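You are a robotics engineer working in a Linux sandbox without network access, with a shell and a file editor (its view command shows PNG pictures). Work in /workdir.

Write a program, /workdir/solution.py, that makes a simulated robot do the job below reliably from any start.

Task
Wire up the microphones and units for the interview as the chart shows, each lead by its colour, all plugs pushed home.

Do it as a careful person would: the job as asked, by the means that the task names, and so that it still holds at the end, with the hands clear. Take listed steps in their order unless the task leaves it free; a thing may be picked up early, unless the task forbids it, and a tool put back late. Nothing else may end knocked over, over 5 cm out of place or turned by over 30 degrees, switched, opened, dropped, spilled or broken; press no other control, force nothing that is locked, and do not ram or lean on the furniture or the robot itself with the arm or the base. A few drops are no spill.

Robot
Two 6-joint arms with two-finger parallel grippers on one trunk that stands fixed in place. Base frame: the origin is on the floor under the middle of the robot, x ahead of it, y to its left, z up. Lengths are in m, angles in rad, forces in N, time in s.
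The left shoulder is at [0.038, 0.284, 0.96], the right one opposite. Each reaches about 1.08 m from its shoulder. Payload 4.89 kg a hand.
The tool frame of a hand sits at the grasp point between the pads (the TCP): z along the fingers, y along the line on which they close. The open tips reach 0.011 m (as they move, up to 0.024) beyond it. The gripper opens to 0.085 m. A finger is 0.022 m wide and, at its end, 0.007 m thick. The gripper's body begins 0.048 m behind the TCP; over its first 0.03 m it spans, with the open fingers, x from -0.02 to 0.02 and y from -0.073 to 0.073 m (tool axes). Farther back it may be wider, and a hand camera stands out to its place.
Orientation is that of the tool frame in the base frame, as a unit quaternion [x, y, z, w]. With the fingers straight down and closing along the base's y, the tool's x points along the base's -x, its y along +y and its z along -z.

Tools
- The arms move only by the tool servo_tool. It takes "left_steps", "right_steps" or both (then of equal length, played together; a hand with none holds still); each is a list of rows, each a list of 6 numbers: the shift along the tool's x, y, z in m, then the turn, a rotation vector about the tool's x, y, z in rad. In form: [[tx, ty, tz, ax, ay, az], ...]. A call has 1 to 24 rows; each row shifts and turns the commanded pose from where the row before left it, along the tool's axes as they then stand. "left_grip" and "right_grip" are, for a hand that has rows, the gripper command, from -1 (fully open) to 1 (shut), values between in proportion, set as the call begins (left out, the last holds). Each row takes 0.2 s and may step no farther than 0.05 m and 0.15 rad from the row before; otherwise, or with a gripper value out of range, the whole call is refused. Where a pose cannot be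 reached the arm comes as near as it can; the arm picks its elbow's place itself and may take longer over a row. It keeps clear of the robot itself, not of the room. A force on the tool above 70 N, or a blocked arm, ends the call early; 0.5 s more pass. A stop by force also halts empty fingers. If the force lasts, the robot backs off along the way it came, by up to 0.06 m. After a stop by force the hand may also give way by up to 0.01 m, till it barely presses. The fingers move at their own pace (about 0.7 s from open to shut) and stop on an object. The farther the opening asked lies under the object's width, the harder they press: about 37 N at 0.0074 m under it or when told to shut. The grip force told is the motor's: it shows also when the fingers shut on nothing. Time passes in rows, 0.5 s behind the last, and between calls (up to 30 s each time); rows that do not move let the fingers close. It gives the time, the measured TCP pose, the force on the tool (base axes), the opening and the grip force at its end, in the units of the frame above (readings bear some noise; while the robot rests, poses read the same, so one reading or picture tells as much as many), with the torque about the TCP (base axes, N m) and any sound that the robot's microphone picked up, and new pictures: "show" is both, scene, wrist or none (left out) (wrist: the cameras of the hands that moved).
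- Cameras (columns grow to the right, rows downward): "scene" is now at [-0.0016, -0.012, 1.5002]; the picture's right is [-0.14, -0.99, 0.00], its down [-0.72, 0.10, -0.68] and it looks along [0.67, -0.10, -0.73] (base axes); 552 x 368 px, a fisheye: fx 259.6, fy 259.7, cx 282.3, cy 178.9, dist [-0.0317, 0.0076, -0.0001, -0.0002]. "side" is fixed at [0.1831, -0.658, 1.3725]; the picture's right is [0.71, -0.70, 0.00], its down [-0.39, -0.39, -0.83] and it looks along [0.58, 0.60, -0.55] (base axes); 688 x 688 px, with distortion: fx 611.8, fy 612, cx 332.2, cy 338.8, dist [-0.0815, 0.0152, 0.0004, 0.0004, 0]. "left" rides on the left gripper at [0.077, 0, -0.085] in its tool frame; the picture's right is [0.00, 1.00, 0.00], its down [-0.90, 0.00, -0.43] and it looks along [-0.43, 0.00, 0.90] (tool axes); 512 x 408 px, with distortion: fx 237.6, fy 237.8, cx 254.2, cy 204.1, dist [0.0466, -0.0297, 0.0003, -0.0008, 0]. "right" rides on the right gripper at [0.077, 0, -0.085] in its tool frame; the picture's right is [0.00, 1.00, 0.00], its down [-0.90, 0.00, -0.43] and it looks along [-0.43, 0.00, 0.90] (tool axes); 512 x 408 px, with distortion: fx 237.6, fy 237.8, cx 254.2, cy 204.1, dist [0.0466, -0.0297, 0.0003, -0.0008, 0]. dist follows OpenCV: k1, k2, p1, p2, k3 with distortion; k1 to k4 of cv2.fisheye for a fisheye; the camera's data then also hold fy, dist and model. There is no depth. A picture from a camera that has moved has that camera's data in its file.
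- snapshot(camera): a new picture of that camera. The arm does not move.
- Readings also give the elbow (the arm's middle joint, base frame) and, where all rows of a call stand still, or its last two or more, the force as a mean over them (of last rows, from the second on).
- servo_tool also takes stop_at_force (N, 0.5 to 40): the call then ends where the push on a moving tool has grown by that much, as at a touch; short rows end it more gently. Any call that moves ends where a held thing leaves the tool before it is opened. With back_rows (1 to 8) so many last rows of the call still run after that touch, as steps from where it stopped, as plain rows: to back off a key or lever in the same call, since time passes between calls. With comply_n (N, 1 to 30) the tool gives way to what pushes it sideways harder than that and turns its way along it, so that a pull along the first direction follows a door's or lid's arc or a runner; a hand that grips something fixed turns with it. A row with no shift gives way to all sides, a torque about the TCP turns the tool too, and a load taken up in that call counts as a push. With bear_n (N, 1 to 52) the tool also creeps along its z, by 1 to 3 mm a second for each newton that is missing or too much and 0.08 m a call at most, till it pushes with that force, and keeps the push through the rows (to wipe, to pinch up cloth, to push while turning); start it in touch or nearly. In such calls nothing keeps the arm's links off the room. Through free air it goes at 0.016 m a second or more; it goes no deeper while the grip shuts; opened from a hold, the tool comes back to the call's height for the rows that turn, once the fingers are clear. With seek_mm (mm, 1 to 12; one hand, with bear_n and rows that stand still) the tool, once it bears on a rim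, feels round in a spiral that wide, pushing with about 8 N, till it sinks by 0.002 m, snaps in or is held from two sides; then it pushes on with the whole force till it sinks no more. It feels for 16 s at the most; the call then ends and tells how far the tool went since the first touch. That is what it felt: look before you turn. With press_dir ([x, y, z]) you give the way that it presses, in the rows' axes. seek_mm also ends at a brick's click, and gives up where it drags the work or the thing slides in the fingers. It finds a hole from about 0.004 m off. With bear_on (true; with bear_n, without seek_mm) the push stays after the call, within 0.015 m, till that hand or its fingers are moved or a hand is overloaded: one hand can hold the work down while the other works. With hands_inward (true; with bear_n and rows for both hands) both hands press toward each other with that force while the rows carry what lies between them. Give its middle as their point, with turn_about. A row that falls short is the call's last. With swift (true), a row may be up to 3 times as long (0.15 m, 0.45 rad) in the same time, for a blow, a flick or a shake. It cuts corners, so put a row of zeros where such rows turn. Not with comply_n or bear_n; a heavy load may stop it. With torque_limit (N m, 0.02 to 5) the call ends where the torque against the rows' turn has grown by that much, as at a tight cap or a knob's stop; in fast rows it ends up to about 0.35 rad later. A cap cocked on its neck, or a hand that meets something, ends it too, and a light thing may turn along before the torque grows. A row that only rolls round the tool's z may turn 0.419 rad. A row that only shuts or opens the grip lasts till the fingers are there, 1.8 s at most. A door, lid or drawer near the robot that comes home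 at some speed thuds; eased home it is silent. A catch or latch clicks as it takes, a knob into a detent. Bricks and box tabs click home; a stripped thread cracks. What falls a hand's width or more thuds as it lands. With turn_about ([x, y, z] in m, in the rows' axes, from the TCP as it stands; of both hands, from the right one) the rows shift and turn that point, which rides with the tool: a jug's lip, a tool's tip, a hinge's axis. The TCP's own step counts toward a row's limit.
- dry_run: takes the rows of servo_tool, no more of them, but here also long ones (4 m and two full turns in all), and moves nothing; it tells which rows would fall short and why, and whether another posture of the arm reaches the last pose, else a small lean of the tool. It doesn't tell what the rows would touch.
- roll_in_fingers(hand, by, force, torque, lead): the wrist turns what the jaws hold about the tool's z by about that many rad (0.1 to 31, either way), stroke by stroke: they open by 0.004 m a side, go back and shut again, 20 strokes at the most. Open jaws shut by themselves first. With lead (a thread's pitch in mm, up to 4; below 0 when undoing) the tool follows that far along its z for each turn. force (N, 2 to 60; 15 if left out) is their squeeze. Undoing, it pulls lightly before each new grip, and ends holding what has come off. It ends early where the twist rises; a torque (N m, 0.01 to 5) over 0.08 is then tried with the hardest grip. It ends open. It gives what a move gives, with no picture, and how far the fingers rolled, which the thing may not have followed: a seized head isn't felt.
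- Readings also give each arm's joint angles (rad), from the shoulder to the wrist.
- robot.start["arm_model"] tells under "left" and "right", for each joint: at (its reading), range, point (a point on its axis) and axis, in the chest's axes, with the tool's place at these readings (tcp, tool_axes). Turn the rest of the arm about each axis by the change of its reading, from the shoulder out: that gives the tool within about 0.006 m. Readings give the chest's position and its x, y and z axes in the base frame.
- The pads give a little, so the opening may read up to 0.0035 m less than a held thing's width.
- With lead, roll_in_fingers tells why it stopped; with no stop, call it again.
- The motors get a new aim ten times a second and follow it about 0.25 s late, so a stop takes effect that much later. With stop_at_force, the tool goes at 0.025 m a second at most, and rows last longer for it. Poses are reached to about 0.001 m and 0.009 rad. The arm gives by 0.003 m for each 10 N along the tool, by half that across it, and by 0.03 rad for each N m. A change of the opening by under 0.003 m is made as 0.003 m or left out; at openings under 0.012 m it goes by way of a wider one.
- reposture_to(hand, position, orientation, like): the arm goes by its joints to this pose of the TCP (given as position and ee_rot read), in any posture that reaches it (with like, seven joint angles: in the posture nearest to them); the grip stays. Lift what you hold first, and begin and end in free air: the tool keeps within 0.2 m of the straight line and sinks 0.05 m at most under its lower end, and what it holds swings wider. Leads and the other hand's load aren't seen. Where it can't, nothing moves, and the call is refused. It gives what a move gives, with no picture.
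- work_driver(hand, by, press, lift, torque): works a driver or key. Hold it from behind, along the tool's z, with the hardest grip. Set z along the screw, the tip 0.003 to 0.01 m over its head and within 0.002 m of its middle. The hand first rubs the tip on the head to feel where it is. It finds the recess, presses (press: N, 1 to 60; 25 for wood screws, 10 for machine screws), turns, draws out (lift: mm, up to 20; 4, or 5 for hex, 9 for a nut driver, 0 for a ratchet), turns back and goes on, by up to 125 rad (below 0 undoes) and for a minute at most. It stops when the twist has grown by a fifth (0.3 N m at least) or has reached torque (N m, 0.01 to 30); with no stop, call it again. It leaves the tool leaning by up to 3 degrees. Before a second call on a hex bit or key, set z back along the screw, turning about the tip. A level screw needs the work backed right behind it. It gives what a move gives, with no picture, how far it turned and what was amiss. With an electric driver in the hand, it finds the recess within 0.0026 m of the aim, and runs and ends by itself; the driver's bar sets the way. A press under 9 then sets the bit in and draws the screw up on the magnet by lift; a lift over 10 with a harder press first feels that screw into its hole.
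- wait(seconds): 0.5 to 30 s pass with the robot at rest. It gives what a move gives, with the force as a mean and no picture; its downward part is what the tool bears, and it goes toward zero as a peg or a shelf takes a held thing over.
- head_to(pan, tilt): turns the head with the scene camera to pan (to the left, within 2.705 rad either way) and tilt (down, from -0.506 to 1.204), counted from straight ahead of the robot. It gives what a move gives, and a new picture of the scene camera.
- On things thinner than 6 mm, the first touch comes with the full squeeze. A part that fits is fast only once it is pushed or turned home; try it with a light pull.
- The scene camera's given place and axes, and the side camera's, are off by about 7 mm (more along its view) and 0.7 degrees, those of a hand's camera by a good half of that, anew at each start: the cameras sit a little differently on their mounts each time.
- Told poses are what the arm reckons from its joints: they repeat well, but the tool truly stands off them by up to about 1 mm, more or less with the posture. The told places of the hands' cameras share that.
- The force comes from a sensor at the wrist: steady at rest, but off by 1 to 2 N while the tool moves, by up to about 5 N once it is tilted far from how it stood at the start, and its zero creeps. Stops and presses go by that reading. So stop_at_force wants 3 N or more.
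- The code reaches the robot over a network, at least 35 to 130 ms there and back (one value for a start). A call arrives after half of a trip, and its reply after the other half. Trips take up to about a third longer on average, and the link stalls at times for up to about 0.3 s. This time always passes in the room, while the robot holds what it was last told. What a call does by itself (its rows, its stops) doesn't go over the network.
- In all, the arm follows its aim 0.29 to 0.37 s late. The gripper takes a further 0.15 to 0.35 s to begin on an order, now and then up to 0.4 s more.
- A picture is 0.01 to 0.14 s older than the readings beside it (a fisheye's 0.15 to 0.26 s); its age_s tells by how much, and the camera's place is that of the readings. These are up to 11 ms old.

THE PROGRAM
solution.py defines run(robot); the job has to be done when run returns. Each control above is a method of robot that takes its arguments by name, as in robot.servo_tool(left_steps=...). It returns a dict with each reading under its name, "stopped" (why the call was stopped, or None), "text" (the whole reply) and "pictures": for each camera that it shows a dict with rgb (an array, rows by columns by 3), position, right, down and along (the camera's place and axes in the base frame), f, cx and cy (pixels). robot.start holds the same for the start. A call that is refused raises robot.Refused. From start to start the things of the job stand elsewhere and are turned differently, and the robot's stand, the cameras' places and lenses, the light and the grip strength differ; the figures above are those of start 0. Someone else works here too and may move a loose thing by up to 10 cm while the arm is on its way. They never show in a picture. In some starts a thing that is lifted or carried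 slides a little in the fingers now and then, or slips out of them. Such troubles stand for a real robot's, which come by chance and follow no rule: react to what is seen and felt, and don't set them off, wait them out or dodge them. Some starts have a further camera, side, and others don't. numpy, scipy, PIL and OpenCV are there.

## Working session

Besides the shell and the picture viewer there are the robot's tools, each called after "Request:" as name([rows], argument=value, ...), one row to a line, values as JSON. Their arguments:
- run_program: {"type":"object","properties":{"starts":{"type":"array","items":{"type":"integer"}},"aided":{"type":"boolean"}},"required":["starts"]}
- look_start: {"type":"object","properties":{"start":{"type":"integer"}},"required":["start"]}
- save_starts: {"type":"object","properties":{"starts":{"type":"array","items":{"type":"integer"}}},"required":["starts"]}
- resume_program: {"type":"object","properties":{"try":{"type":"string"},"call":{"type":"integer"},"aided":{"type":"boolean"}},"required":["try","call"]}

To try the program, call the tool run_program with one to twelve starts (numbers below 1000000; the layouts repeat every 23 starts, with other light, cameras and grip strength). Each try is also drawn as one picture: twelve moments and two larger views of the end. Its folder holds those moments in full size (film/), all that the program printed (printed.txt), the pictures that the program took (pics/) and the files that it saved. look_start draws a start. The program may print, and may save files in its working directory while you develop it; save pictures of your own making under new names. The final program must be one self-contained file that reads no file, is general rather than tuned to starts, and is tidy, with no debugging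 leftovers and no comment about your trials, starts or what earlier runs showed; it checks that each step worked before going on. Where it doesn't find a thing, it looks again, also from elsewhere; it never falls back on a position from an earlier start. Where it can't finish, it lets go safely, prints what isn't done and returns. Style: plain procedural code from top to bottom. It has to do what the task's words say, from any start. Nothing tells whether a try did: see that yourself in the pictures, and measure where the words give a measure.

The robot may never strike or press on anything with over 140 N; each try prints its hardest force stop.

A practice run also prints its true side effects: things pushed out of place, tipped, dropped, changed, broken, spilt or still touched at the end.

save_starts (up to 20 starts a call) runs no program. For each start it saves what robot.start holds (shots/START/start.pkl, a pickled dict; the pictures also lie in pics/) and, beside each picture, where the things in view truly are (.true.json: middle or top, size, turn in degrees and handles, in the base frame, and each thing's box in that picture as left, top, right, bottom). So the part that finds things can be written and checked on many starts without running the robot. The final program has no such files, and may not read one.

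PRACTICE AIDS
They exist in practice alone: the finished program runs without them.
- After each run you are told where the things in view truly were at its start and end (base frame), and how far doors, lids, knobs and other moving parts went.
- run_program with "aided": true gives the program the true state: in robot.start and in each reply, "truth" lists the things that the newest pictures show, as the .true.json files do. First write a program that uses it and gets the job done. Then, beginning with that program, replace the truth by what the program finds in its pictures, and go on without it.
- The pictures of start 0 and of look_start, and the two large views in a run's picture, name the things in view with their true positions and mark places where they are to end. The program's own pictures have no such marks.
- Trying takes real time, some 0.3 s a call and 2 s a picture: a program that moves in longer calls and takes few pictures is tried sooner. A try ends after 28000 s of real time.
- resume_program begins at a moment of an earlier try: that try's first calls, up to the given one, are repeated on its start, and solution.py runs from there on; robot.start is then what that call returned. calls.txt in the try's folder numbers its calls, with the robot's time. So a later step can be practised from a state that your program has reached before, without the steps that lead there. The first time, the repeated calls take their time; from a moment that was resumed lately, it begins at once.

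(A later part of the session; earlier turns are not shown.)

```bash
cd /workdir; cat src/s5_plan.py
```

```text
# ---------------------------------------------------------------- planning

RETREAT = 0.13  # how far the hand draws back along its fingers from a plug that is in, to be out of the cords




def fixed_rods(hand):
    """Knobs, microphone stalks and heads, and the plugs that are already in."""
    z, rods = top_height(hand), []
    for knob in MIXER_KNOBS:
        spot = on_box(world["boxes"]["mixer"], knob, z + 0.006)
        rods.append((spot, spot, 0.015))
    for name in MICROPHONES:
        if name in world["boxes"]:
            foot, knee, head = (on_box(world["boxes"][name], (x, 0), z + h)
                                for x, h in ((0.038, 0), (0.040, 0.045), (0.077, 0.122)))
            rods += [(foot, knee, 0.007), (knee, head, 0.015), (head, head, 0.032)]
    for plug in seated_plugs(hand):
        rods += plug_rods(plug)
    return rods


def arch_rods(hand):
    """Where cords are likely to stand: over the plugs that are in, and between them, the higher the nearer these are."""
    rods = []
    for *_, sockets in CHART:
        ends = [socket_point(hand, socket) for socket in sockets if socket in world["seated"]]
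        rods += [(end + 0.05 * UP, end + 0.10 * UP, 0.025) for end in ends]
        if len(ends) == 2:
            heights = (0.08, 0.14, 0.20) if np.linalg.norm(ends[0] - ends[1]) < 0.23 else (0.08,)
            rods += [(ends[0] + height * UP, ends[1] + height * UP, 0.055) for height in heights]
    return rods


def rod_distance(points, rods):
    distance = np.full(points.shape[:-1], 1.0)
    for a, b, radius in rods:
        along = np.clip((points - a) @ (b - a) / max((b - a) @ (b - a), 1e-9), 0, 1)
        distance = np.minimum(distance, np.linalg.norm(points - a - along[..., None] * (b - a), axis=-1) - radius)
    return distance


def box_distance(hand, points):
    distance = np.full(points.shape[:-1], 1.0)
    for name, (x, y, yaw) in world["boxes"].items():
        local = (points - [x, y, top_height(hand)]) @ turn([0, 0, yaw])
        beyond = np.concatenate([np.abs(local[..., :2]) - half_size(name), local[..., 2:]], -1)
        distance = np.minimum(distance, np.linalg.norm(np.maximum(beyond, 0), axis=-1) + np.minimum(beyond.max(-1), 0))
    return distance


def room_distance(points):
    """Distance to the chart that leans behind the mixer and to the wall on the left."""
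    x, y, _ = world["boxes"]["mixer"]
    chart = (x + 0.14 + 0.6 * np.maximum(points[..., 2] - 0.76, 0) - points[..., 0]) * 0.85
    return np.minimum(np.maximum(chart, np.abs(points[..., 1] - y + 0.1) - 0.28), y + 0.75 - points[..., 1])


def gripper_points(gap):
    """Points on the hand, about a centimetre apart, in the tool frame."""
    points = []
    for piece in gripper_pieces(gap):
        corners = piece.reshape(2, 2, 2, 3)
        counts = [int(np.linalg.norm(np.diff(corners, axis=k), axis=-1).max() / 0.014) + 2 for k in range(3)]
        a, b, c = (np.linspace([1, 0], [0, 1], n) for n in counts)
        points.append(np.einsum("ai,bj,ck,ijkx->abcx", a, b, c, corners).reshape(-1, 3))
    return np.concatenate(points)


def hand_spheres(hand, poses, gap, extra):
    """Hand, wrist and what is held as points and radii at each tool pose, and which poses are reached."""
    p, R = np.array([pose[0] for pose in poses]), np.array([pose[1] for pose in poses])
    local = gripper_points(gap) if extra is None else np.r_[gripper_points(gap), extra]
    _, wrist, reached = arm_joints(hand, p, R)
    body = p[:, None] - np.linspace(0.11, 0.27, 7)[:, None] * R[:, None, :, 2]
    points = np.concatenate([p[:, None] + local @ R.transpose(0, 2, 1), body, wrist], 1)
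    return points, np.r_[np.zeros(len(local)), np.full(7, 0.042), np.full(3, 0.075)], reached


def clearance(hand, poses, gap, extra=None):
    """For each tool pose, how near hand and wrist come to anything fixed; -1 where it is out of reach."""
    points, radii, reached = hand_spheres(hand, poses, gap, extra)
    table = points[..., 2] - table_height(hand) + 0.008
    distance = np.minimum.reduce([box_distance(hand, points), rod_distance(points, fixed_rods(hand)),
                                  room_distance(points), table])
    return np.where(reached, (distance - radii).min(1), -1)


def arch_depth(hand, poses, gap):
    """For each tool pose, how deep the hand is among the standing cords."""
    points, radii, _ = hand_spheres(hand, poses, gap, None)
    return np.maximum(radii - rod_distance(points, arch_rods(hand)), 0).max(1)


def raised(pose, height):
    return pose[0] + height * UP, pose[1]


def backed_off(pose, distance):
    return pose[0] - distance * pose[1][:, 2], pose[1]


def shifted(pose, offset):
    return pose[0] + offset, pose[1]


def sight_clearance(hand, pose, target):
    """How far the hand camera's line of sight to the target stays from boxes and from plugs that are in."""
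    eye = pose[0] + pose[1] @ CAMERA_AT
    points = np.linspace(eye, target + 0.015 * unit(eye - target), 30)
    stubs = [(plug["shoulder"], plug["shoulder"] + 0.08 * UP, 0.008) for plug in seated_plugs(hand)]
    return min(box_distance(hand, points).min(), rod_distance(points, stubs).min())


def lowest_corner(pose, gap):
    p, R = pose
    pieces = gripper_pieces(gap)
    return (p + np.r_[pieces[0], pieces[5]] @ R.T)[:, 2].min()


def make_grasp(hand, plug, lean, roll=0.0, shift=0.0, gap=0.03, flip=False, depth=0.009):
    """Fingertips astride the barrel and leaning back over the cord, as deep as what it lies on allows.

    The camera is above the plug, or behind it if the hand is flipped."""
    direction, middle, top = plug["direction"], barrel_middle(plug), top_height(hand)
    across = turn(roll * direction) @ unit(np.cross(UP, direction))
    above = np.cross(direction, across)
    x, z = np.cos(lean) * direction + np.sin(lean) * above, np.sin(lean) * direction - np.cos(lean) * above
    behind = 0.024 + 0.0115 * (np.radians(50) - lean)
    corner = plug["shoulder"] - behind * direction - (depth + 0.022 * np.sin(min(lean, 0))) * above + shift * across
    pose = corner + 0.011 * x - 0.024 * z, np.c_[x, np.cross(z, x), z] * ([-1, -1, 1] if flip else 1)
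    on_top = middle[2] > top and box_distance(hand, np.r_[middle[:2], top]) < 0.005
    floor = top + 0.003 if on_top else table_height(hand) + 0.001
    lack = max(floor - lowest_corner(pose, gap), 0) / max(above[2], 0.01)
    return {"pose": shifted(pose, lack * above), "gap": gap, "depth": depth - lack, "lean": lean, "roll": roll,
            "flip": flip, "approach": unit(above + UP - across * across[2]),
            "cost": 50 * abs(shift) + 0.3 * abs(roll) + 2 * abs(across[2])}


def plan_grasps(hand, plug, neighbours, views, leans, flips=(False,)):
    """For each lean and flip that is possible, the best grasp; it is crowded if a pad would meet another plug or cord."""
    radius, best = PLUGS[plug["kind"]]["radius"], {}
    rods = [rod for other in neighbours for rod in plug_rods(other)]
    rolls = (0, -7, 7, -13, 13) + (() if plug["flat"] else (-30, 30))
    if abs(plug["direction"][2]) > 0.4:
        rolls += (-60, 60, -90, 90, -135, 135, 180)
    if plug["kind"] == "cord":
        length, styles = 0.022, [(0.014, (0,), (0.009, 0.005))]
    else:
        length, styles = 0.0095, [(0.010, (0, -0.002, 0.002), (0.009,)), (0.006, (0, -0.0015, 0.0015), (0.009, 0.005))]
    for play, shifts, depths in styles:
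        gap = 2 * radius + play
        grasps = [make_grasp(hand, plug, np.radians(lean), np.radians(roll), shift, gap, flip, depth)
                  for lean in leans for roll in rolls for shift in shifts for flip in flips
                  for depth in depths[:1 if plug["flat"] else 2]]
        grasps = [grasp for grasp in grasps if grasp["depth"] > min(0.003, 0.5 * radius) and grasp["pose"][1][2, 2] < -0.5]
        if not grasps:
            continue
        room = np.minimum.reduce([clearance(hand, [shifted(g["pose"], back * g["approach"]) for g in grasps], gap)
                                  for back in (0, 0.05)])
        fingers = gripper_points(gap)
        pads = (fingers[:, 2] > 0) & (np.abs(fingers[:, 1]) < gap / 2 + 0.0075)
        beside = np.linspace(radius + 0.002, gap / 2 + 0.005, 4)
        swept = block(np.arange(-length, length + 0.001, 0.0038), np.r_[-beside, beside], np.linspace(0.005, 0.0225, 6))
        cords = np.sort(clutter(views, np.array([g["pose"][0] + swept @ g["pose"][1].T for g in grasps])))[:, -3:].mean(1)
        for grasp, free, cord in zip(grasps, room, cords):
            near = rod_distance(grasp["pose"][0] + fingers @ grasp["pose"][1].T, rods)
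            grasp["crowded"] = bool(cord > 0.5 or near[pads].min() < -0.001)
            grasp["cost"] += (200 * max(0.007 - free, 0) + 150 * max(0.002 - near[pads].min(), 0) + 40 * max(-near.min(), 0)
                              + 60 * max(0.010 - play, 0) + 150 * max(min(0.0058, radius) - grasp["depth"], 0)
                              + cord + 3 * grasp["crowded"])
            key = grasp["lean"], grasp["flip"]
            if free > 0.0025 and grasp["cost"] < best.get(key, {"cost": np.inf})["cost"]:
                best[key] = grasp
    return list(best.values())


def in_hand(plug, pose):
    """The plug's shoulder and direction in the tool frame, once the fingers have centred it."""
    p, R = pose
    return (R.T @ (plug["shoulder"] - p)) * [1, 0, 1], unit((R.T @ plug["direction"]) * [1, 0, 1])


def plugging_pose(held, point, yaw):
    """The tool pose that holds the plug upright with its shoulder at the point."""
    shoulder, direction = held
    R = tool(yaw, np.arctan2(direction[0], direction[2]))
    return point - R @ shoulder, R


def release_gap(kind):
    return 2 * PLUGS[kind]["radius"] + 0.009


def plan_plugging(hand, kind, held, socket, avoid=()):
    """The best turn about the vertical for putting a held plug in: (cost, yaw), or None."""
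    yaws, point = np.radians(np.arange(-90, 91, 15)), socket_point(hand, socket)
    homes = [plugging_pose(held, point, yaw) for yaw in yaws]
    poses = [pose for home in homes for pose in [home, raised(home, 0.08)] + [backed_off(home, d) for d in (0.03, 0.06, RETREAT)]]
    room = clearance(hand, poses, release_gap(kind)).reshape(len(yaws), -1).min(1)
    sight = np.array([sight_clearance(hand, raised(home, 0.045), point) for home in homes])
    costs = 0.6 * np.abs(yaws) + 150 * np.maximum(0.012 - room, 0) + 100 * (room < 0.002) + 200 * np.maximum(0.004 - sight, 0)
    for yaw in avoid:
        costs += 2 * (np.abs(yaws - yaw) < 0.4)
    return (costs.min(), yaws[costs.argmin()]) if costs.min() < 100 else None


def misses_near(point):
    """How often a grip has come to nothing at this spot."""
    return sum(np.linalg.norm(point - miss) < 0.012 for miss in world["misses"])


def plan_connection(hand, plug, neighbours, sockets, views):
    """Choose grasp and socket together; None if the plug cannot be taken in a way that can be put in."""
    if misses_near(barrel_middle(plug)) >= 2:
        return None
    views, plans = [without(view, plug_rods(plug), 0.0012) for view in views], []
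    for grasp in plan_grasps(hand, plug, neighbours, views, (45, 52, 38, 31, 24)):
        for order, socket in enumerate(sockets):
            plugging = plan_plugging(hand, plug["kind"], in_hand(plug, grasp["pose"]), socket)
            if plugging:
                cost = grasp["cost"] + plugging[0] + 2 * abs(grasp["lean"] - np.pi / 4) + 2 * order
                plans.append({"cost": cost, "grasp": grasp, "socket": socket})
    return min(plans, key=lambda plan: plan["cost"], default=None)


def choose_plug(hand, plugs, neighbours, sockets, views):
    """The plug to deal with first: rather the one nearer the boxes, since the other may be dragged toward them."""
    def cost(plug):
        middle = barrel_middle(plug)
        plan = plan_connection(hand, plug, [other for other in plugs if other is not plug] + neighbours, sockets, views)
        effort = plan["cost"] if plan else 1.5 if box_distance(hand, middle) < 0.05 else 5
        return effort + 1.5 * any(barrel_middle(other)[0] > middle[0] for other in plugs) + 2 * misses_near(middle)

    return min(plugs, key=cost) if len(plugs) > 1 else plugs[0]


def without_lead(views, plug, cord):
    rods = [(a, b, CORD_RADIUS + 0.001) for a, b in zip(cord, cord[1:])]
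    return [without(view, plug_rods(plug) + rods, 0.0012) for view in views]


def plan_pinch(hand, plug, cord, neighbours, views):
    """Any grip on the plug, or on the cord as close to it as may be, to move it by: (piece, grasp) or None."""
    pieces = [(0.0, plug)]
    for i in range(2, len(cord) - 1):
        direction = unit(cord[i - 1] - cord[i + 1])
        flat = cord[i, 2] < table_height(hand) + 0.005
        point = np.r_[cord[i, :2], table_height(hand) + CORD_RADIUS] if flat else cord[i]
        direction = unit(direction * [1, 1, 0]) if flat else direction
        pieces.append((0.3 + 0.1 * i, {"kind": "cord", "shoulder": point + GRIP * direction, "direction": direction,
                                       "flat": flat, "ahead": 0.008 * i + 0.05}))
    best, least = None, np.inf
    for cost, piece in pieces:
        cost += 1.5 * misses_near(barrel_middle(piece))
        if cost < least:
            for grasp in plan_grasps(hand, piece, neighbours, views, (0, 20, 40, -20), (False, True)):
                total = cost + grasp["cost"] + 0.5 * abs(grasp["lean"]) + 0.2 * angle_between(grasp["pose"][1], tool())
                if total < least:
                    best, least = (piece, grasp), total
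    return best


def resting_pose(hand, kind, held, point, yaw):
    """The tool pose that lays what is held flat on the table, its shoulder over the point, pointing along yaw."""
    shoulder, direction = held
    lean = np.arctan2(direction[2], abs(direction[0]))
    R = tool(wrap(yaw + np.pi), -lean) if direction[0] > 0 else tool(yaw, lean)
    pose = np.r_[point[:2], table_height(hand) + PLUGS[kind]["radius"] + 0.001] - R @ shoulder, R
    return raised(pose, max(table_height(hand) + 0.002 - lowest_corner(pose, release_gap(kind)), 0))


def plan_resting(hand, plug, piece, held, views):
    """A free place in front of the boxes, within the cord's reach, from which the plug is easily taken."""
    x, y, _ = world["boxes"]["mixer"]
    now = piece["shoulder"]
    xs, ys, yaws = (a.ravel() for a in np.meshgrid(x - np.arange(0.10, 0.195, 0.015), now[1] + np.arange(-0.24, 0.25, 0.02),
                                                   np.radians(np.arange(0, 360, 15))))
    ahead, ways = piece.get("ahead", 0.0) - GRIP * ("ahead" in piece), heading(yaws)
    shoulders = np.c_[xs, ys, np.full(len(xs), table_height(hand) + PLUGS[plug["kind"]]["radius"])]
    footprint = np.array([(along, across) for along in np.arange(-0.05, 0.03, 0.006) for across in np.arange(-0.018, 0.02, 0.006)])
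    spots = shoulders[:, None] + footprint @ np.stack([ways, np.cross(UP, ways)], 1) - 0.004 * UP
    costs = (12 * clutter(views, spots).mean(1) + (times_seen(views, spots) < 1.5).mean(1)
             + 3 * np.linalg.norm(shoulders - now, axis=-1) + 1.0 * (np.linalg.norm(shoulders - plug["shoulder"], axis=-1) < 0.03)
             + 0.3 * np.abs(wrap(yaws - yaw_of(piece["direction"]))) + 0.8 * np.abs(ways[:, 0])
             + 30 * np.maximum(0.045 - box_distance(hand, spots[:, ::5]).min(1), 0)
             + 30 * np.maximum(x - 0.21 - spots[..., 0].min(1), 0)
             + 30 * np.maximum(np.abs(ys - y - 0.25 * SIDE[hand]) - 0.3, 0))
    for anchor in seated_plugs(hand):
        if anchor["colour"] == plug["colour"]:
            span = shoulders - 0.045 * ways - anchor["shoulder"]
            costs += (30 * np.maximum(np.linalg.norm(span, axis=-1) - 0.25, 0)
                      + 1.5 * np.maximum(np.abs(wrap(yaws - yaw_of(span))) - 1.2, 0))
    costs += [misses_near(shoulder - MIDDLE * way) for shoulder, way in zip(shoulders, ways)]
    for i in np.argsort(costs)[:600]:
        pose = resting_pose(hand, piece["kind"], held, shoulders[i] - ahead * ways[i], yaws[i])
        later = [make_grasp(hand, {**plug, "shoulder": shoulders[i], "direction": heading(yaws[i] + swing)}, np.pi / 4)["pose"]
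                 for swing in (-0.4, 0, 0.4)]
        if clearance(hand, [pose, raised(pose, 0.07)] + later, 0.03).min() > 0.005:
            note("resting", np.round(shoulders[i], 3), round(np.degrees(yaws[i])), round(costs[i], 2))  # DEV
            return pose, shoulders[i]
    return None


def between(start, end):
    """Poses a few centimetres apart that follow the start on the straight way to the end."""
    w = Rotation.from_matrix(start[1].T @ end[1]).as_rotvec()
    count = int(min(max(np.linalg.norm(end[0] - start[0]) / 0.025, np.linalg.norm(w) / 0.16), 14)) + 1
    return [(start[0] + (end[0] - start[0]) * t, start[1] @ turn(w * t)) for t in np.arange(1, count + 1) / count]


def route(hand, goal, gap, extra=None):
    """Poses that lead from where the hand is to the goal: as low as keeps clear, and in front of the standing cords."""
    start, options, x = world["aim"][hand], [], world["boxes"]["mixer"][0]
    for height, front, upright in product((0, 0.87, 0.90, 0.93, 0.96, 1.0), (2, x - 0.07, x - 0.13), (False, True)):
        first, last = ((np.array([min(p[0], front), p[1], max(p[2], height)]), R) for p, R in (start, goal))
        if front < 2 and front >= max(start[0][0], goal[0][0]):
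            continue
        halfway = [((first[0] + last[0]) / 2, tool(0, 0.2))] if upright else []
        stops = [start, first] + halfway + [last, goal]
        legs = [(a, b) for a, b in zip(stops, stops[1:]) if a[1] is not b[1] or np.linalg.norm(a[0] - b[0]) > 1e-6]
        poses = [start] + [pose for a, b in legs for pose in between(a, b)]
        room, depth = clearance(hand, poses, gap, extra), arch_depth(hand, poses, gap)
        joints = arm_joints(hand, np.array([pose[0] for pose in poses]), np.array([pose[1] for pose in poses]))[0]
        fault = (20 * max(min(0.02, room[0] - 0.001, room[-1] - 0.001) - room.min(), 0)
                 + 20 * (np.abs(np.diff(joints, axis=0)).max(initial=0) > 2)
                 + max(depth.max() - max(depth[0], depth[-1]) - 0.005, 0))
        if fault == 0:
            return [b for _, b in legs]
        options.append((fault + 0.1 * max(height - 0.87, 0), [b for _, b in legs]))
    note("no clear route", round(min(option[0] for option in options), 3))  # DEV
    return min(options, key=lambda option: option[0])[1]
```

```bash
cd /workdir; cat src/s6_look.py src/s7_job.py
```

```text
# ---------------------------------------------------------------- looking round

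def look(hand, poses, gap=None):
    """Go through the poses and take a picture at the last."""
    if not move(hand, poses, gap, picture=True):
        move(hand, [], rest=2)
        world["reading"] = {**world["reading"], **world["robot"].snapshot(camera=hand)}
    return make_view(hand, world["reading"]["pictures"][hand])


def look_at(hand, target, choices):
    """A picture of the target with the hand open, from the first (distance, yaw, pitch) that is clear."""
    poses = [camera_pose(target, *choice) for choice in choices]
    hidden = np.array([sight_clearance(hand, pose, target) < 0.002 for pose in poses])
    faults = 10 * np.maximum(0.015 - clearance(hand, poses, WIDE_OPEN), 0) + arch_depth(hand, poses, WIDE_OPEN) + 0.03 * hidden
    return look(hand, route(hand, poses[np.argmin(faults + 0.0005 * np.arange(len(poses)))], WIDE_OPEN), WIDE_OPEN)


def park(hand):
    pose = np.array([0.58, world["boxes"]["mixer"][1] + 0.42 * SIDE[hand], 1.05]), tool()
    if np.linalg.norm(world["aim"][hand][0] - pose[0]) > 0.01:
        move(hand, route(hand, pose, WIDE_OPEN), WIDE_OPEN)


def sharpen_box(views, box, place):
    return box_candidates(views, box, np.array(place), (0.012, 0.012),
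                          place[2] + np.radians(np.arange(-6, 6.1, 1.0)), cell=0.001)[0]


def find_mixer():
    views = []
    for x, y, z in ((0.76, 0.25, 1.02), (0.80, 0.16, 1.04), (0.68, 0.18, 1.08)):
        for hand in SIDE:
            views.append(look(hand, [(np.array([x, y * SIDE[hand] - 0.02, z]), tool())], WIDE_OPEN))
            if hand not in world["table colour"]:
                learn_table_colour(views[-1])
        score, *place = box_candidates(views, "mixer", np.array([0.85, -0.02]), (0.17, 0.25),
                                       np.radians(np.arange(-35, 36, 2.5)), cell=0.002)[0]
        note("mixer", score, place)  # DEV
        if score > 0.74:
            world["boxes"]["mixer"] = place
            return True
    return False


def calibrate_hand(hand):
    """Look at the mixer from several sides to learn how the hand's camera is mounted, and where the mixer stands."""
    s = SIDE[hand]
    for _ in range(3):
        target = np.r_[world["boxes"]["mixer"][:2], top_height(hand)]
        views = [look_at(hand, target, [(0.23, 0, 0.12)])]
        place = box_candidates(views, "mixer", target, (0.12, 0.12), np.radians(np.arange(-35, 36, 2.5)), cell=0.002)[0][1:]
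        world["boxes"]["mixer"] = align_sockets(views, sharpen_box(views, "mixer", place)[1:])
        target[:2] = world["boxes"]["mixer"][:2]
        for choice in ((0.2, -0.8 * s, 0.15), (0.16, -0.3 * s, 0.6), (0.2, 0.7 * s, 0.3), (0.15, 0.1 * s, 0.25)):
            views.append(look_at(hand, target + [0.01, 0, 0], [choice]))
        if calibrate(hand, views):
            place = align_sockets(views, sharpen_box(views[:2], "mixer", world["boxes"]["mixer"])[1:])
            world["boxes"]["mixer"] = sharpen_box(views[:2], "mixer", place)[1:]
            return True
    return False


def find_boxes(hand):
    """Find the microphones (left hand) or the units (right hand) beside the mixer."""
    x, y, _ = world["boxes"]["mixer"]
    centre = np.array([x + 0.08, y + 0.33 * SIDE[hand], top_height(hand)])
    yaws, views = np.radians(np.arange(-48, 49, 6)), []
    for shift, distance, pitch in ((0.07, 0.30, 0.15), (-0.07, 0.30, 0.15), (0, 0.36, 0.05), (0.13, 0.28, 0.3)):
        views.append(look_at(hand, centre + [0, shift * SIDE[hand], 0], [(distance, 0, pitch)]))
        if len(views) < 2:
            continue
        if hand == "left":
            found = box_candidates(views, "host", centre, (0.18, 0.19), yaws, count=3)
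            found = dict(zip(MICROPHONES, sorted(found, key=lambda f: f[2])))
        else:
            found = {box: box_candidates(views, box, centre, (0.18, 0.19), yaws)[0] for box in UNITS}
        note("boxes", {k: np.round(v, 3) for k, v in found.items()})  # DEV
        if min(f[0] for f in found.values()) > (0.86 if len(views) < 4 else 0.75):
            for box, f in found.items():
                world["boxes"][box] = sharpen_box(views, box, f[1:])[1:]
            return True
    return False


def find_box_again(hand, box):
    """Look whether a box has been moved, and where to; the views are returned."""
    x, y, yaw = known = world["boxes"][box]
    target = np.array([x, y, top_height(hand)])
    choices = [(0.32, 0, 0.1), (0.32, 0, 0.25), (0.36, 0, 0.25), (0.36, 0, 0.4), (0.40, 0, 0.4)]
    views = [look_at(hand, target + [0, shift, 0.002], choices) for shift in (-0.05, 0.05)]
    there = sharpen_box(views, box, known)
    others = [place for name, place in world["boxes"].items() if name != box]
    moved = [found for found in box_candidates(views, box, target, (0.12, 0.12), yaw + np.radians(np.arange(-40, 41, 4)), count=3)
             if all(np.hypot(found[1] - other[0], found[2] - other[1]) > 0.04 for other in others)]
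    note("box again", box, np.round(known, 3), np.round(there, 3), np.round(moved, 3).tolist())  # DEV
    if moved and moved[0][0] > max(there[0] + 0.08, 0.65):
        there = sharpen_box(views, box, moved[0][1:])
    if there[0] > 0.65:
        world["boxes"][box] = there[1:]
    return views


def look_for_plugs(hand, colour, kind, wanted):
    """Pairs of views from above: where the lead was last seen, at what may be a plug, then all over the table.

    Gives the plugs and the views of the pair that showed them best."""
    x, y, _ = world["boxes"]["mixer"]
    sides = (0.0, 0.22, 0.42) if colour == "purple" else (0.22, 0.42, 0.0)
    spots = [(x + ahead, y + side * SIDE[hand]) for ahead in (-0.04, 0.08) for side in sides]
    if colour in world["last seen"]:
        spots.insert(0, world["last seen"][colour][:2])
    best, most, visited = ([], []), 0, []
    while spots and len(visited) < (3 if most > 0.6 else 9):
        spot = spots.pop(0)
        target = np.array([np.clip(spot[0] + 0.02, x - 0.04, x + 0.10), spot[1], table_height(hand)])
        if any(np.linalg.norm(target - other) < 0.05 for other in visited):
            continue
        visited.append(target)
        views = [look_at(hand, target + [0, shift, 0], [(distance, 0, pitch + more) for distance, more in
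                                                        ((0.32, 0), (0.35, 0.1), (0.38, 0.2), (0.42, 0.3))])
                 for shift, pitch in ((-0.04, 0.15), (0.04, 0.0))]
        plugs = find_plugs(views, colour, kind, wanted)
        clear = [plug for plug in plugs if plug["score"] > 0.8]
        if len(clear) == wanted:
            return clear, views
        spots = [plug["shoulder"][:2] for plug in plugs if plug["score"] <= 0.8] + spots
        if sum(plug["score"] ** 2 for plug in clear or plugs) > most:
            best, most = (clear or plugs, views), sum(plug["score"] ** 2 for plug in clear or plugs)
    return best


def look_closely(hand, plug):
    """See a plug from its side and from above: the plug as it now lies (None if it is gone) and the views."""
    middle, along = barrel_middle(plug), wrap(yaw_of(plug["direction"]) + np.pi)
    sides = sorted((wrap(along + np.pi / 2), wrap(along - np.pi / 2)), key=abs)
    views = [look_at(hand, middle, [(distance, yaw, pitch) for distance in (0.19, 0.24, 0.3) for pitch in pitches for yaw in yaws])
             for pitches, yaws in (((0.25, 0.05, -0.15), sides), ((-0.35, -0.15, 0.05), (along, wrap(along + np.pi), 0)))]
    near = [seen for seen in find_plugs(views, plug["colour"], plug["kind"])
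            if np.linalg.norm(barrel_middle(seen) - middle) < 0.03 and seen["score"] > 0.7]
    seen = min(near, key=lambda seen: np.linalg.norm(barrel_middle(seen) - middle), default=None)
    note("close look", seen and (np.round((seen["shoulder"] - plug["shoulder"]) * 1000, 1), show(seen)))  # DEV
    return seen, views


def check_plugs(hand):
    """Look at the sockets that this hand has filled; one that shows no plug from any side counts as empty again."""
    views = []
    for colour, kind, its_hand, sockets in CHART:
        for socket in sockets:
            if its_hand != hand or socket not in world["seated"]:
                continue
            for yaw in (0, 0.5, -0.5, None):
                if views and stands_in(views, colour, kind, socket):
                    break
                if yaw is None:
                    views += find_box_again(hand, socket[0])
                else:
                    choices = [(distance, yaw, pitch) for distance in (0.28, 0.33, 0.38) for pitch in (0.4, 0.55)]
                    views.append(look_at(hand, socket_point(hand, socket) + 0.02 * UP, choices))
            if not stands_in(views, colour, kind, socket):
                note("GONE", socket)  # DEV
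                world["seated"].remove(socket)


# ---------------------------------------------------------------- handling a plug

def force(hand):
    return np.array(world["reading"][hand + "_force"], float)


def holds(hand, kind):
    """Whether the fingers stand as wide apart as the thing is thick, so that they hold it alone and squarely."""
    if kind == "cord":
        return 0.0005 < finger_gap(hand) < 0.0055
    return abs(finger_gap(hand) - 2 * PLUGS[kind]["radius"]) < 0.001


def felt_offset(hand):
    """How much higher than the camera says the fingertips have found the table."""
    return float(np.median(world["touches"][hand])) if world["touches"][hand] else 0.0


def feel_for_table(hand, pose, gap):
    """Lower the fingertips till they touch: how far above the seen table that is, or None without a touch."""
    free, above = force(hand)[2], lowest_corner(pose, gap) - table_height(hand)
    for beyond in (0.002, 0.0035, 0.005):
        if not move(hand, [raised(pose, felt_offset(hand) - above - beyond)], step=0.008, rest=2):
            return None
        if force(hand)[2] - free > 2.2:
            return lowest_corner(measured_pose(hand), gap) - table_height(hand)
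    return None


def take(hand, piece, grasp):
    """Grip a plug or a stretch of cord and lift it a little: how it sits in the tool frame, or None."""
    kind, gap, offset = piece["kind"], grasp["gap"], felt_offset(hand)
    pose, approach = grasp["pose"], grasp["approach"]
    ready = (move(hand, route(hand, shifted(pose, 0.05 * approach), max(gap, finger_gap(hand))), gap)
             and move(hand, [shifted(pose, 0.015 * approach)], step=0.015, rest=2))
    if ready and lowest_corner(pose, gap) < table_height(hand) + 0.003:
        touch = feel_for_table(hand, pose, gap)
        note("touch", touch and round(touch * 1000, 1), force(hand))  # DEV
        if touch is not None and touch < offset + (0.0015 if world["touches"][hand] else 0.003):
            world["touches"][hand].append(touch)
            offset = touch
        elif touch is not None:
            ready = grasp["depth"] - (touch - offset) > 0.002
            pose = raised(pose, touch - offset)
    if ready and move(hand, [raised(pose, offset)], step=0.008, rest=1):
        held = in_hand({**piece, "shoulder": piece["shoulder"] + offset * UP}, measured_pose(hand))
        move(hand, [], 0.0)
        move(hand, [], rest=2)
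        note("grip", finger_gap(hand), force(hand))  # DEV
        if holds(hand, kind) and move(hand, [shifted(pose, 0.03 * approach)], step=0.015) and holds(hand, kind):
            return held
    world["misses"].append(barrel_middle(piece))
    move(hand, [], gap)
    move(hand, [shifted(world["aim"][hand], 0.05 * approach)], step=0.025)
    return None


def held_points(piece, held):
    shoulder, direction = held
    return shoulder + np.outer(np.linspace(-0.02, PLUGS[piece["kind"]]["nose"], 5), direction)


def put_down(hand, plug, piece, held, views):
    """Lay the plug on a free part of the table, whether it is held by its barrel or by its cord."""
    resting = plan_resting(hand, plug, piece, held, views)
    if resting is None:
        resting = resting_pose(hand, piece["kind"], held, piece["shoulder"], yaw_of(piece["direction"])), piece["shoulder"]
    pose, world["last seen"][plug["colour"]] = resting
    hanging = min(piece.get("ahead", 0.0), 0.09)
    over = shifted(pose, (0.04 + hanging / 2) * UP + hanging / 2 * pose[1] @ held[1])
    if finger_gap(hand) > 0.0005:
        if (move(hand, [raised(world["aim"][hand], hanging / 2)], step=0.02)
                and move(hand, route(hand, over, finger_gap(hand), held_points(piece, held)), step=0.025)):
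            move(hand, [raised(pose, felt_offset(hand))], step=0.012, rest=1)
    move(hand, [], release_gap(piece["kind"]) + 0.004)
    move(hand, [raised(world["aim"][hand], 0.06)], step=0.02)


def shoulder_height(hand, held):
    """How far the held plug's shoulder is above the top of the boxes."""
    p, R = measured_pose(hand)
    return (p + R @ held[0])[2] - top_height(hand) - felt_offset(hand)


def line_up(hand, plug, held, socket, yaw):
    """Bring the plug upright over the socket from the front and look at both: (how it is held, the socket's point or None)."""
    kind, point = plug["kind"], socket_point(hand, socket)
    heights = PLUGS[kind]["nose"] + np.array([0.048, 0.022])
    before = shifted(plugging_pose(held, point + heights[0] * UP, yaw), -0.07 * heading(yaw))
    if not move(hand, route(hand, before, finger_gap(hand), held_points(plug, held))):
        return None, None
    for _ in range(2):
        views = []
        for height in heights:
            views.append(look(hand, [plugging_pose(held, point + height * UP, yaw)]))
            if not holds(hand, kind):
                return None, None
        thought, held = held, measure_held(views, kind, held)
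        if held is None:
            return None, None
        if held[1] @ thought[1] > np.cos(0.12):
            break
    found, clearness = max((locate_socket(view, socket, world["boxes"][socket[0]]) for view in views), key=lambda result: result[1])
    note("socket", socket, "yaw", round(np.degrees(yaw)), None if found is None else np.round((found - point) * 1000, 1), round(clearness, 2))  # DEV
    return held, found if clearness > 0.45 else None


def find_hole(hand, kind, held, point, yaw):
    """Feel with the tip till it sinks in; a miss is put down to a tilt in the pads. How it is then held, or None."""
    nose = PLUGS[kind]["nose"]
    for forward, sideways in ((0, 0), (-1, 0), (1, 0), (0, 1), (0, -1), (-2, 0), (2, 0)):
        guess = moved_in_hand(held, (0, 0, 0.0022 * forward / (GRIP + nose), 0.002 * sideways))
        entry = plugging_pose(guess, point + nose * UP, yaw)
        if not (move(hand, [raised(entry, 0.004)], step=0.012)
                and move(hand, [raised(entry, -0.006 if kind == "jack" else -0.009)], step=0.003, rest=1)):
            break
        note("try", forward, sideways, "depth", round((nose - shoulder_height(hand, guess)) * 1000, 1), force(hand))  # DEV
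        if shoulder_height(hand, guess) < nose - 0.0025:
            return guess
        move(hand, [raised(entry, 0.004)], step=0.012)
    move(hand, [raised(world["aim"][hand], 0.02)], step=0.012)
    return None


def push(hand, held, point, yaw, presses):
    """Push down by aiming so far below where the plug is, till it snaps or slides too far; then ease off."""
    home = plugging_pose(held, point, yaw)
    for press, forward in presses:
        aim = shifted(home, (shoulder_height(hand, held) - press) * UP + forward * heading(yaw))
        pushed = move(hand, [aim], step=0.004, rest=1)
        note("push", round(press * 1000), "height", round(shoulder_height(hand, held) * 1000, 1), force(hand), world["snapped"])  # DEV
        if world["snapped"] or not pushed or shoulder_height(hand, held) < -0.004:
            break
    height = shoulder_height(hand, held)
    move(hand, [raised(home, height)], step=0.01, rest=2)
    return height


def let_go(hand, kind):
    """Open the fingers a little and draw them out from among the cords; gives the view from there."""
    move(hand, [], release_gap(kind))
    move(hand, [backed_off(world["aim"][hand], 0.04)], step=0.02)
    return look(hand, [backed_off(world["aim"][hand], RETREAT - 0.04)])


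def press_home(hand, kind, point, yaw, height):
    """Shut the fingertips round the cone of a plug that stands in its socket and press on the barrel's back.

    Tells whether it snapped in or is down on the box."""
    R, barrel = tool(yaw, np.pi / 4), PLUGS[kind]["barrel"]
    held = np.array([0.011, 0, 0.024]) - barrel * R[2], -R[2]
    pose = plugging_pose(held, point + (height + 0.003) * UP, yaw)
    if np.linalg.norm(world["aim"][hand][0] - pose[0]) > 0.05:
        move(hand, route(hand, backed_off(pose, RETREAT), WIDE_OPEN), release_gap(kind))
    move(hand, [pose], release_gap(kind), step=0.012, rest=1)
    move(hand, [], 0.0)
    move(hand, [], rest=2)
    note("cone", finger_gap(hand), force(hand))  # DEV
    if not 0.003 < finger_gap(hand) < 2 * PLUGS[kind]["radius"] + 0.001:
        return False
    presses = [(0.015, 0), (0.020, 0), (0.022, 0.002), (0.022, -0.002), (0.028, 0), (0.028, 0.003), (0.028, -0.003), (0.034, 0)]
    height = push(hand, held, point, yaw, presses)
    return world["snapped"] or abs(height) < 0.001


def finish(hand, plug, socket, home):
    """Let go of a plug, and count its socket as filled if it went home and is seen to stand there."""
    view = let_go(hand, plug["kind"])
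    if (stands_in([view], plug["colour"], plug["kind"], socket) and home) or world["snapped"]:
        world["seated"].add(socket)


def put_in(hand, plug, held, socket, trusted):
    """Carry the plug over the socket, find the hole and push it home. If it is still held after all: how."""
    kind, tried = plug["kind"], []
    for _ in range(2):
        plan = plan_plugging(hand, kind, held, socket, tried)
        if plan is None:
            break
        yaw = plan[1]
        tried.append(yaw)
        seen, found = line_up(hand, plug, held, socket, yaw)
        held = seen or held
        if seen is not None and (found is not None or trusted):
            (aim, aim_axes), (p, R) = world["aim"][hand], measured_pose(hand)
            lag = aim - p + (aim_axes - R) @ held[0]
            point = (socket_point(hand, socket) if found is None else found) + lag + felt_offset(hand) * UP
            world["snapped"] = False
            entered = find_hole(hand, kind, held, point, yaw)
            if entered is not None:
                finish(hand, plug, socket, push_home(hand, kind, entered, point, yaw))
                return None
        if box_distance(hand, measured_pose(hand)[0] * [1, 1, 0]) < 0.06:
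            move(hand, [shifted(world["aim"][hand], 0.02 * UP - 0.08 * heading(yaw))], step=0.025)
        if seen is None or found is not None:
            break
    return held


def push_home(hand, kind, held, point, yaw):
    """Push a plug whose tip is in the hole; if it slides in the fingers instead, press on its back."""
    height = push(hand, held, point, yaw, [(press, 0) for press in (0.012, 0.013, 0.015, 0.018, 0.021)])
    if world["snapped"]:
        return True
    slid = measure_held([look(hand, [])], kind, held)
    height = max(shoulder_height(hand, slid) if slid else height + 0.005, 0)
    move(hand, [], release_gap(kind))
    return press_home(hand, kind, point, yaw, height)


def standing_in(hand, plug, sockets):
    """The socket in which a plug stands, not yet home; or None."""
    for socket in sockets:
        offset = plug["shoulder"] - socket_point(hand, socket)
        off_axis = np.linalg.norm(offset - plug["direction"] * (offset @ plug["direction"]))
        if plug["direction"][2] < -0.94 and off_axis < 0.004 and offset[2] < PLUGS[plug["kind"]]["nose"] - 0.002:
            return socket
    return None


def loose_neighbours(hand, views, colour):
    return [plug for other, kind, its_hand, sockets in CHART
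            if other != colour and its_hand == hand and not world["seated"].issuperset(sockets)
            for plug in find_plugs(views, other, kind)]


def on_a_socket(hand, plug):
    """Whether a plug stands upright with its nose below the top of the boxes, as in a socket."""
    above = plug["shoulder"][2] - top_height(hand)
    return plug["direction"][2] < -0.9 and -0.008 < above < PLUGS[plug["kind"]]["nose"] - 0.004


def connect(colour, kind, hand, sockets):
    """Put both plugs of one lead in; one that lies badly is first laid somewhere better."""
    doubts, shifts = [], 0
    for _ in range(10):
        empty = [socket for socket in sockets if socket not in world["seated"]]
        if not empty:
            return
        note("---", colour, empty)  # DEV
        plugs, views = look_for_plugs(hand, colour, kind, len(empty))
        note("plugs", [show(plug) for plug in plugs])  # DEV
        if not plugs:
            return
        world["last seen"][colour] = np.mean([barrel_middle(plug) for plug in plugs], 0)
        neighbours = loose_neighbours(hand, views, colour)
        upright = [plug for plug in plugs if on_a_socket(hand, plug)]
        chosen = upright[0] if upright else choose_plug(hand, plugs, neighbours, empty, views)
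        neighbours += [plug for plug in plugs if plug is not chosen]
        plug, close_views = look_closely(hand, chosen)
        views += close_views
        if plug is None:
            world["misses"].append(barrel_middle(chosen))
            continue
        if on_a_socket(hand, plug):
            socket = standing_in(hand, plug, empty)
            plan = socket and plan_plugging(hand, kind, (np.array([0.012, 0, 0.036]), unit([1, 0, 1])), socket)
            note("UPRIGHT", socket)  # DEV
            if plan:
                point, world["snapped"] = socket_point(hand, socket), False
                home = press_home(hand, kind, point + felt_offset(hand) * UP, plan[1], (plug["shoulder"] - point)[2])
                finish(hand, plug, socket, home)
            else:
                for box, _ in sockets:
                    find_box_again(hand, box)
            continue
        dump(hand=hand, plug=plug, neighbours=neighbours, empty=empty, views=views)  # DEV
        plan = plan_connection(hand, plug, neighbours, empty, views)
        if plan is None or (plan["grasp"]["crowded"] and shifts < 3):
            cord = trace_cord(views, plug)
            views = without_lead(views, plug, cord)
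            pinch = plan_pinch(hand, plug, cord, neighbours, views)
            note("PINCH", plan and show(plan["grasp"]), pinch and (show(pinch[0]), show(pinch[1])))  # DEV
            if pinch and not (plan and pinch[1]["crowded"]):
                shifts += 1
                held = take(hand, *pinch)
                if held is not None:
                    put_down(hand, plug, pinch[0], held, views)
                continue
        if plan is None:
            world["misses"].append(barrel_middle(plug))
            continue
        note("plan", plan["socket"], show(plan["grasp"]), round(plan["cost"], 2))  # DEV
        held = take(hand, plug, plan["grasp"])
        if held is not None:
            held = put_in(hand, plug, held, plan["socket"], plan["socket"] in doubts)
        if held is not None:
            put_down(hand, plug, plug, held, [without(view, plug_rods(plug), 0.0012) for view in views])
            find_box_again(hand, plan["socket"][0])
            doubts.append(plan["socket"])


def run(robot):
    world.clear()
    world.update({"robot": robot, "reading": robot.start, "random": np.random.default_rng(0), "mount": {}, "top": {},
                  "table colour": {}, "boxes": {}, "seated": set(), "last seen": {}, "misses": [], "snapped": False,
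                  "touches": {hand: [] for hand in SIDE}})
    world["aim"] = {hand: measured_pose(hand) for hand in SIDE}
    if not find_mixer():
        print("Not done: the mixer was not found, so nothing is wired.")
        return
    hands = []
    for hand in ("right", "left"):
        park(OTHER[hand])
        if calibrate_hand(hand) and find_boxes(hand):
            hands.insert(0, hand)
    for _ in range(3):
        for hand in hands:
            park(OTHER[hand])
            for colour, kind, its_hand, sockets in CHART:
                if its_hand == hand:
                    connect(colour, kind, hand, sockets)
        for hand in reversed(hands):
            park(OTHER[hand])
            check_plugs(hand)
        if len(world["seated"]) == 2 * len(CHART):
            break
        world["misses"].clear()
    for hand in SIDE:
        park(hand)
    for colour, _, _, sockets in CHART:
        for box, label in sockets:
            if (box, label) not in world["seated"]:
                print(f"Not done: the {colour} lead is not in {box} {label}.")
```

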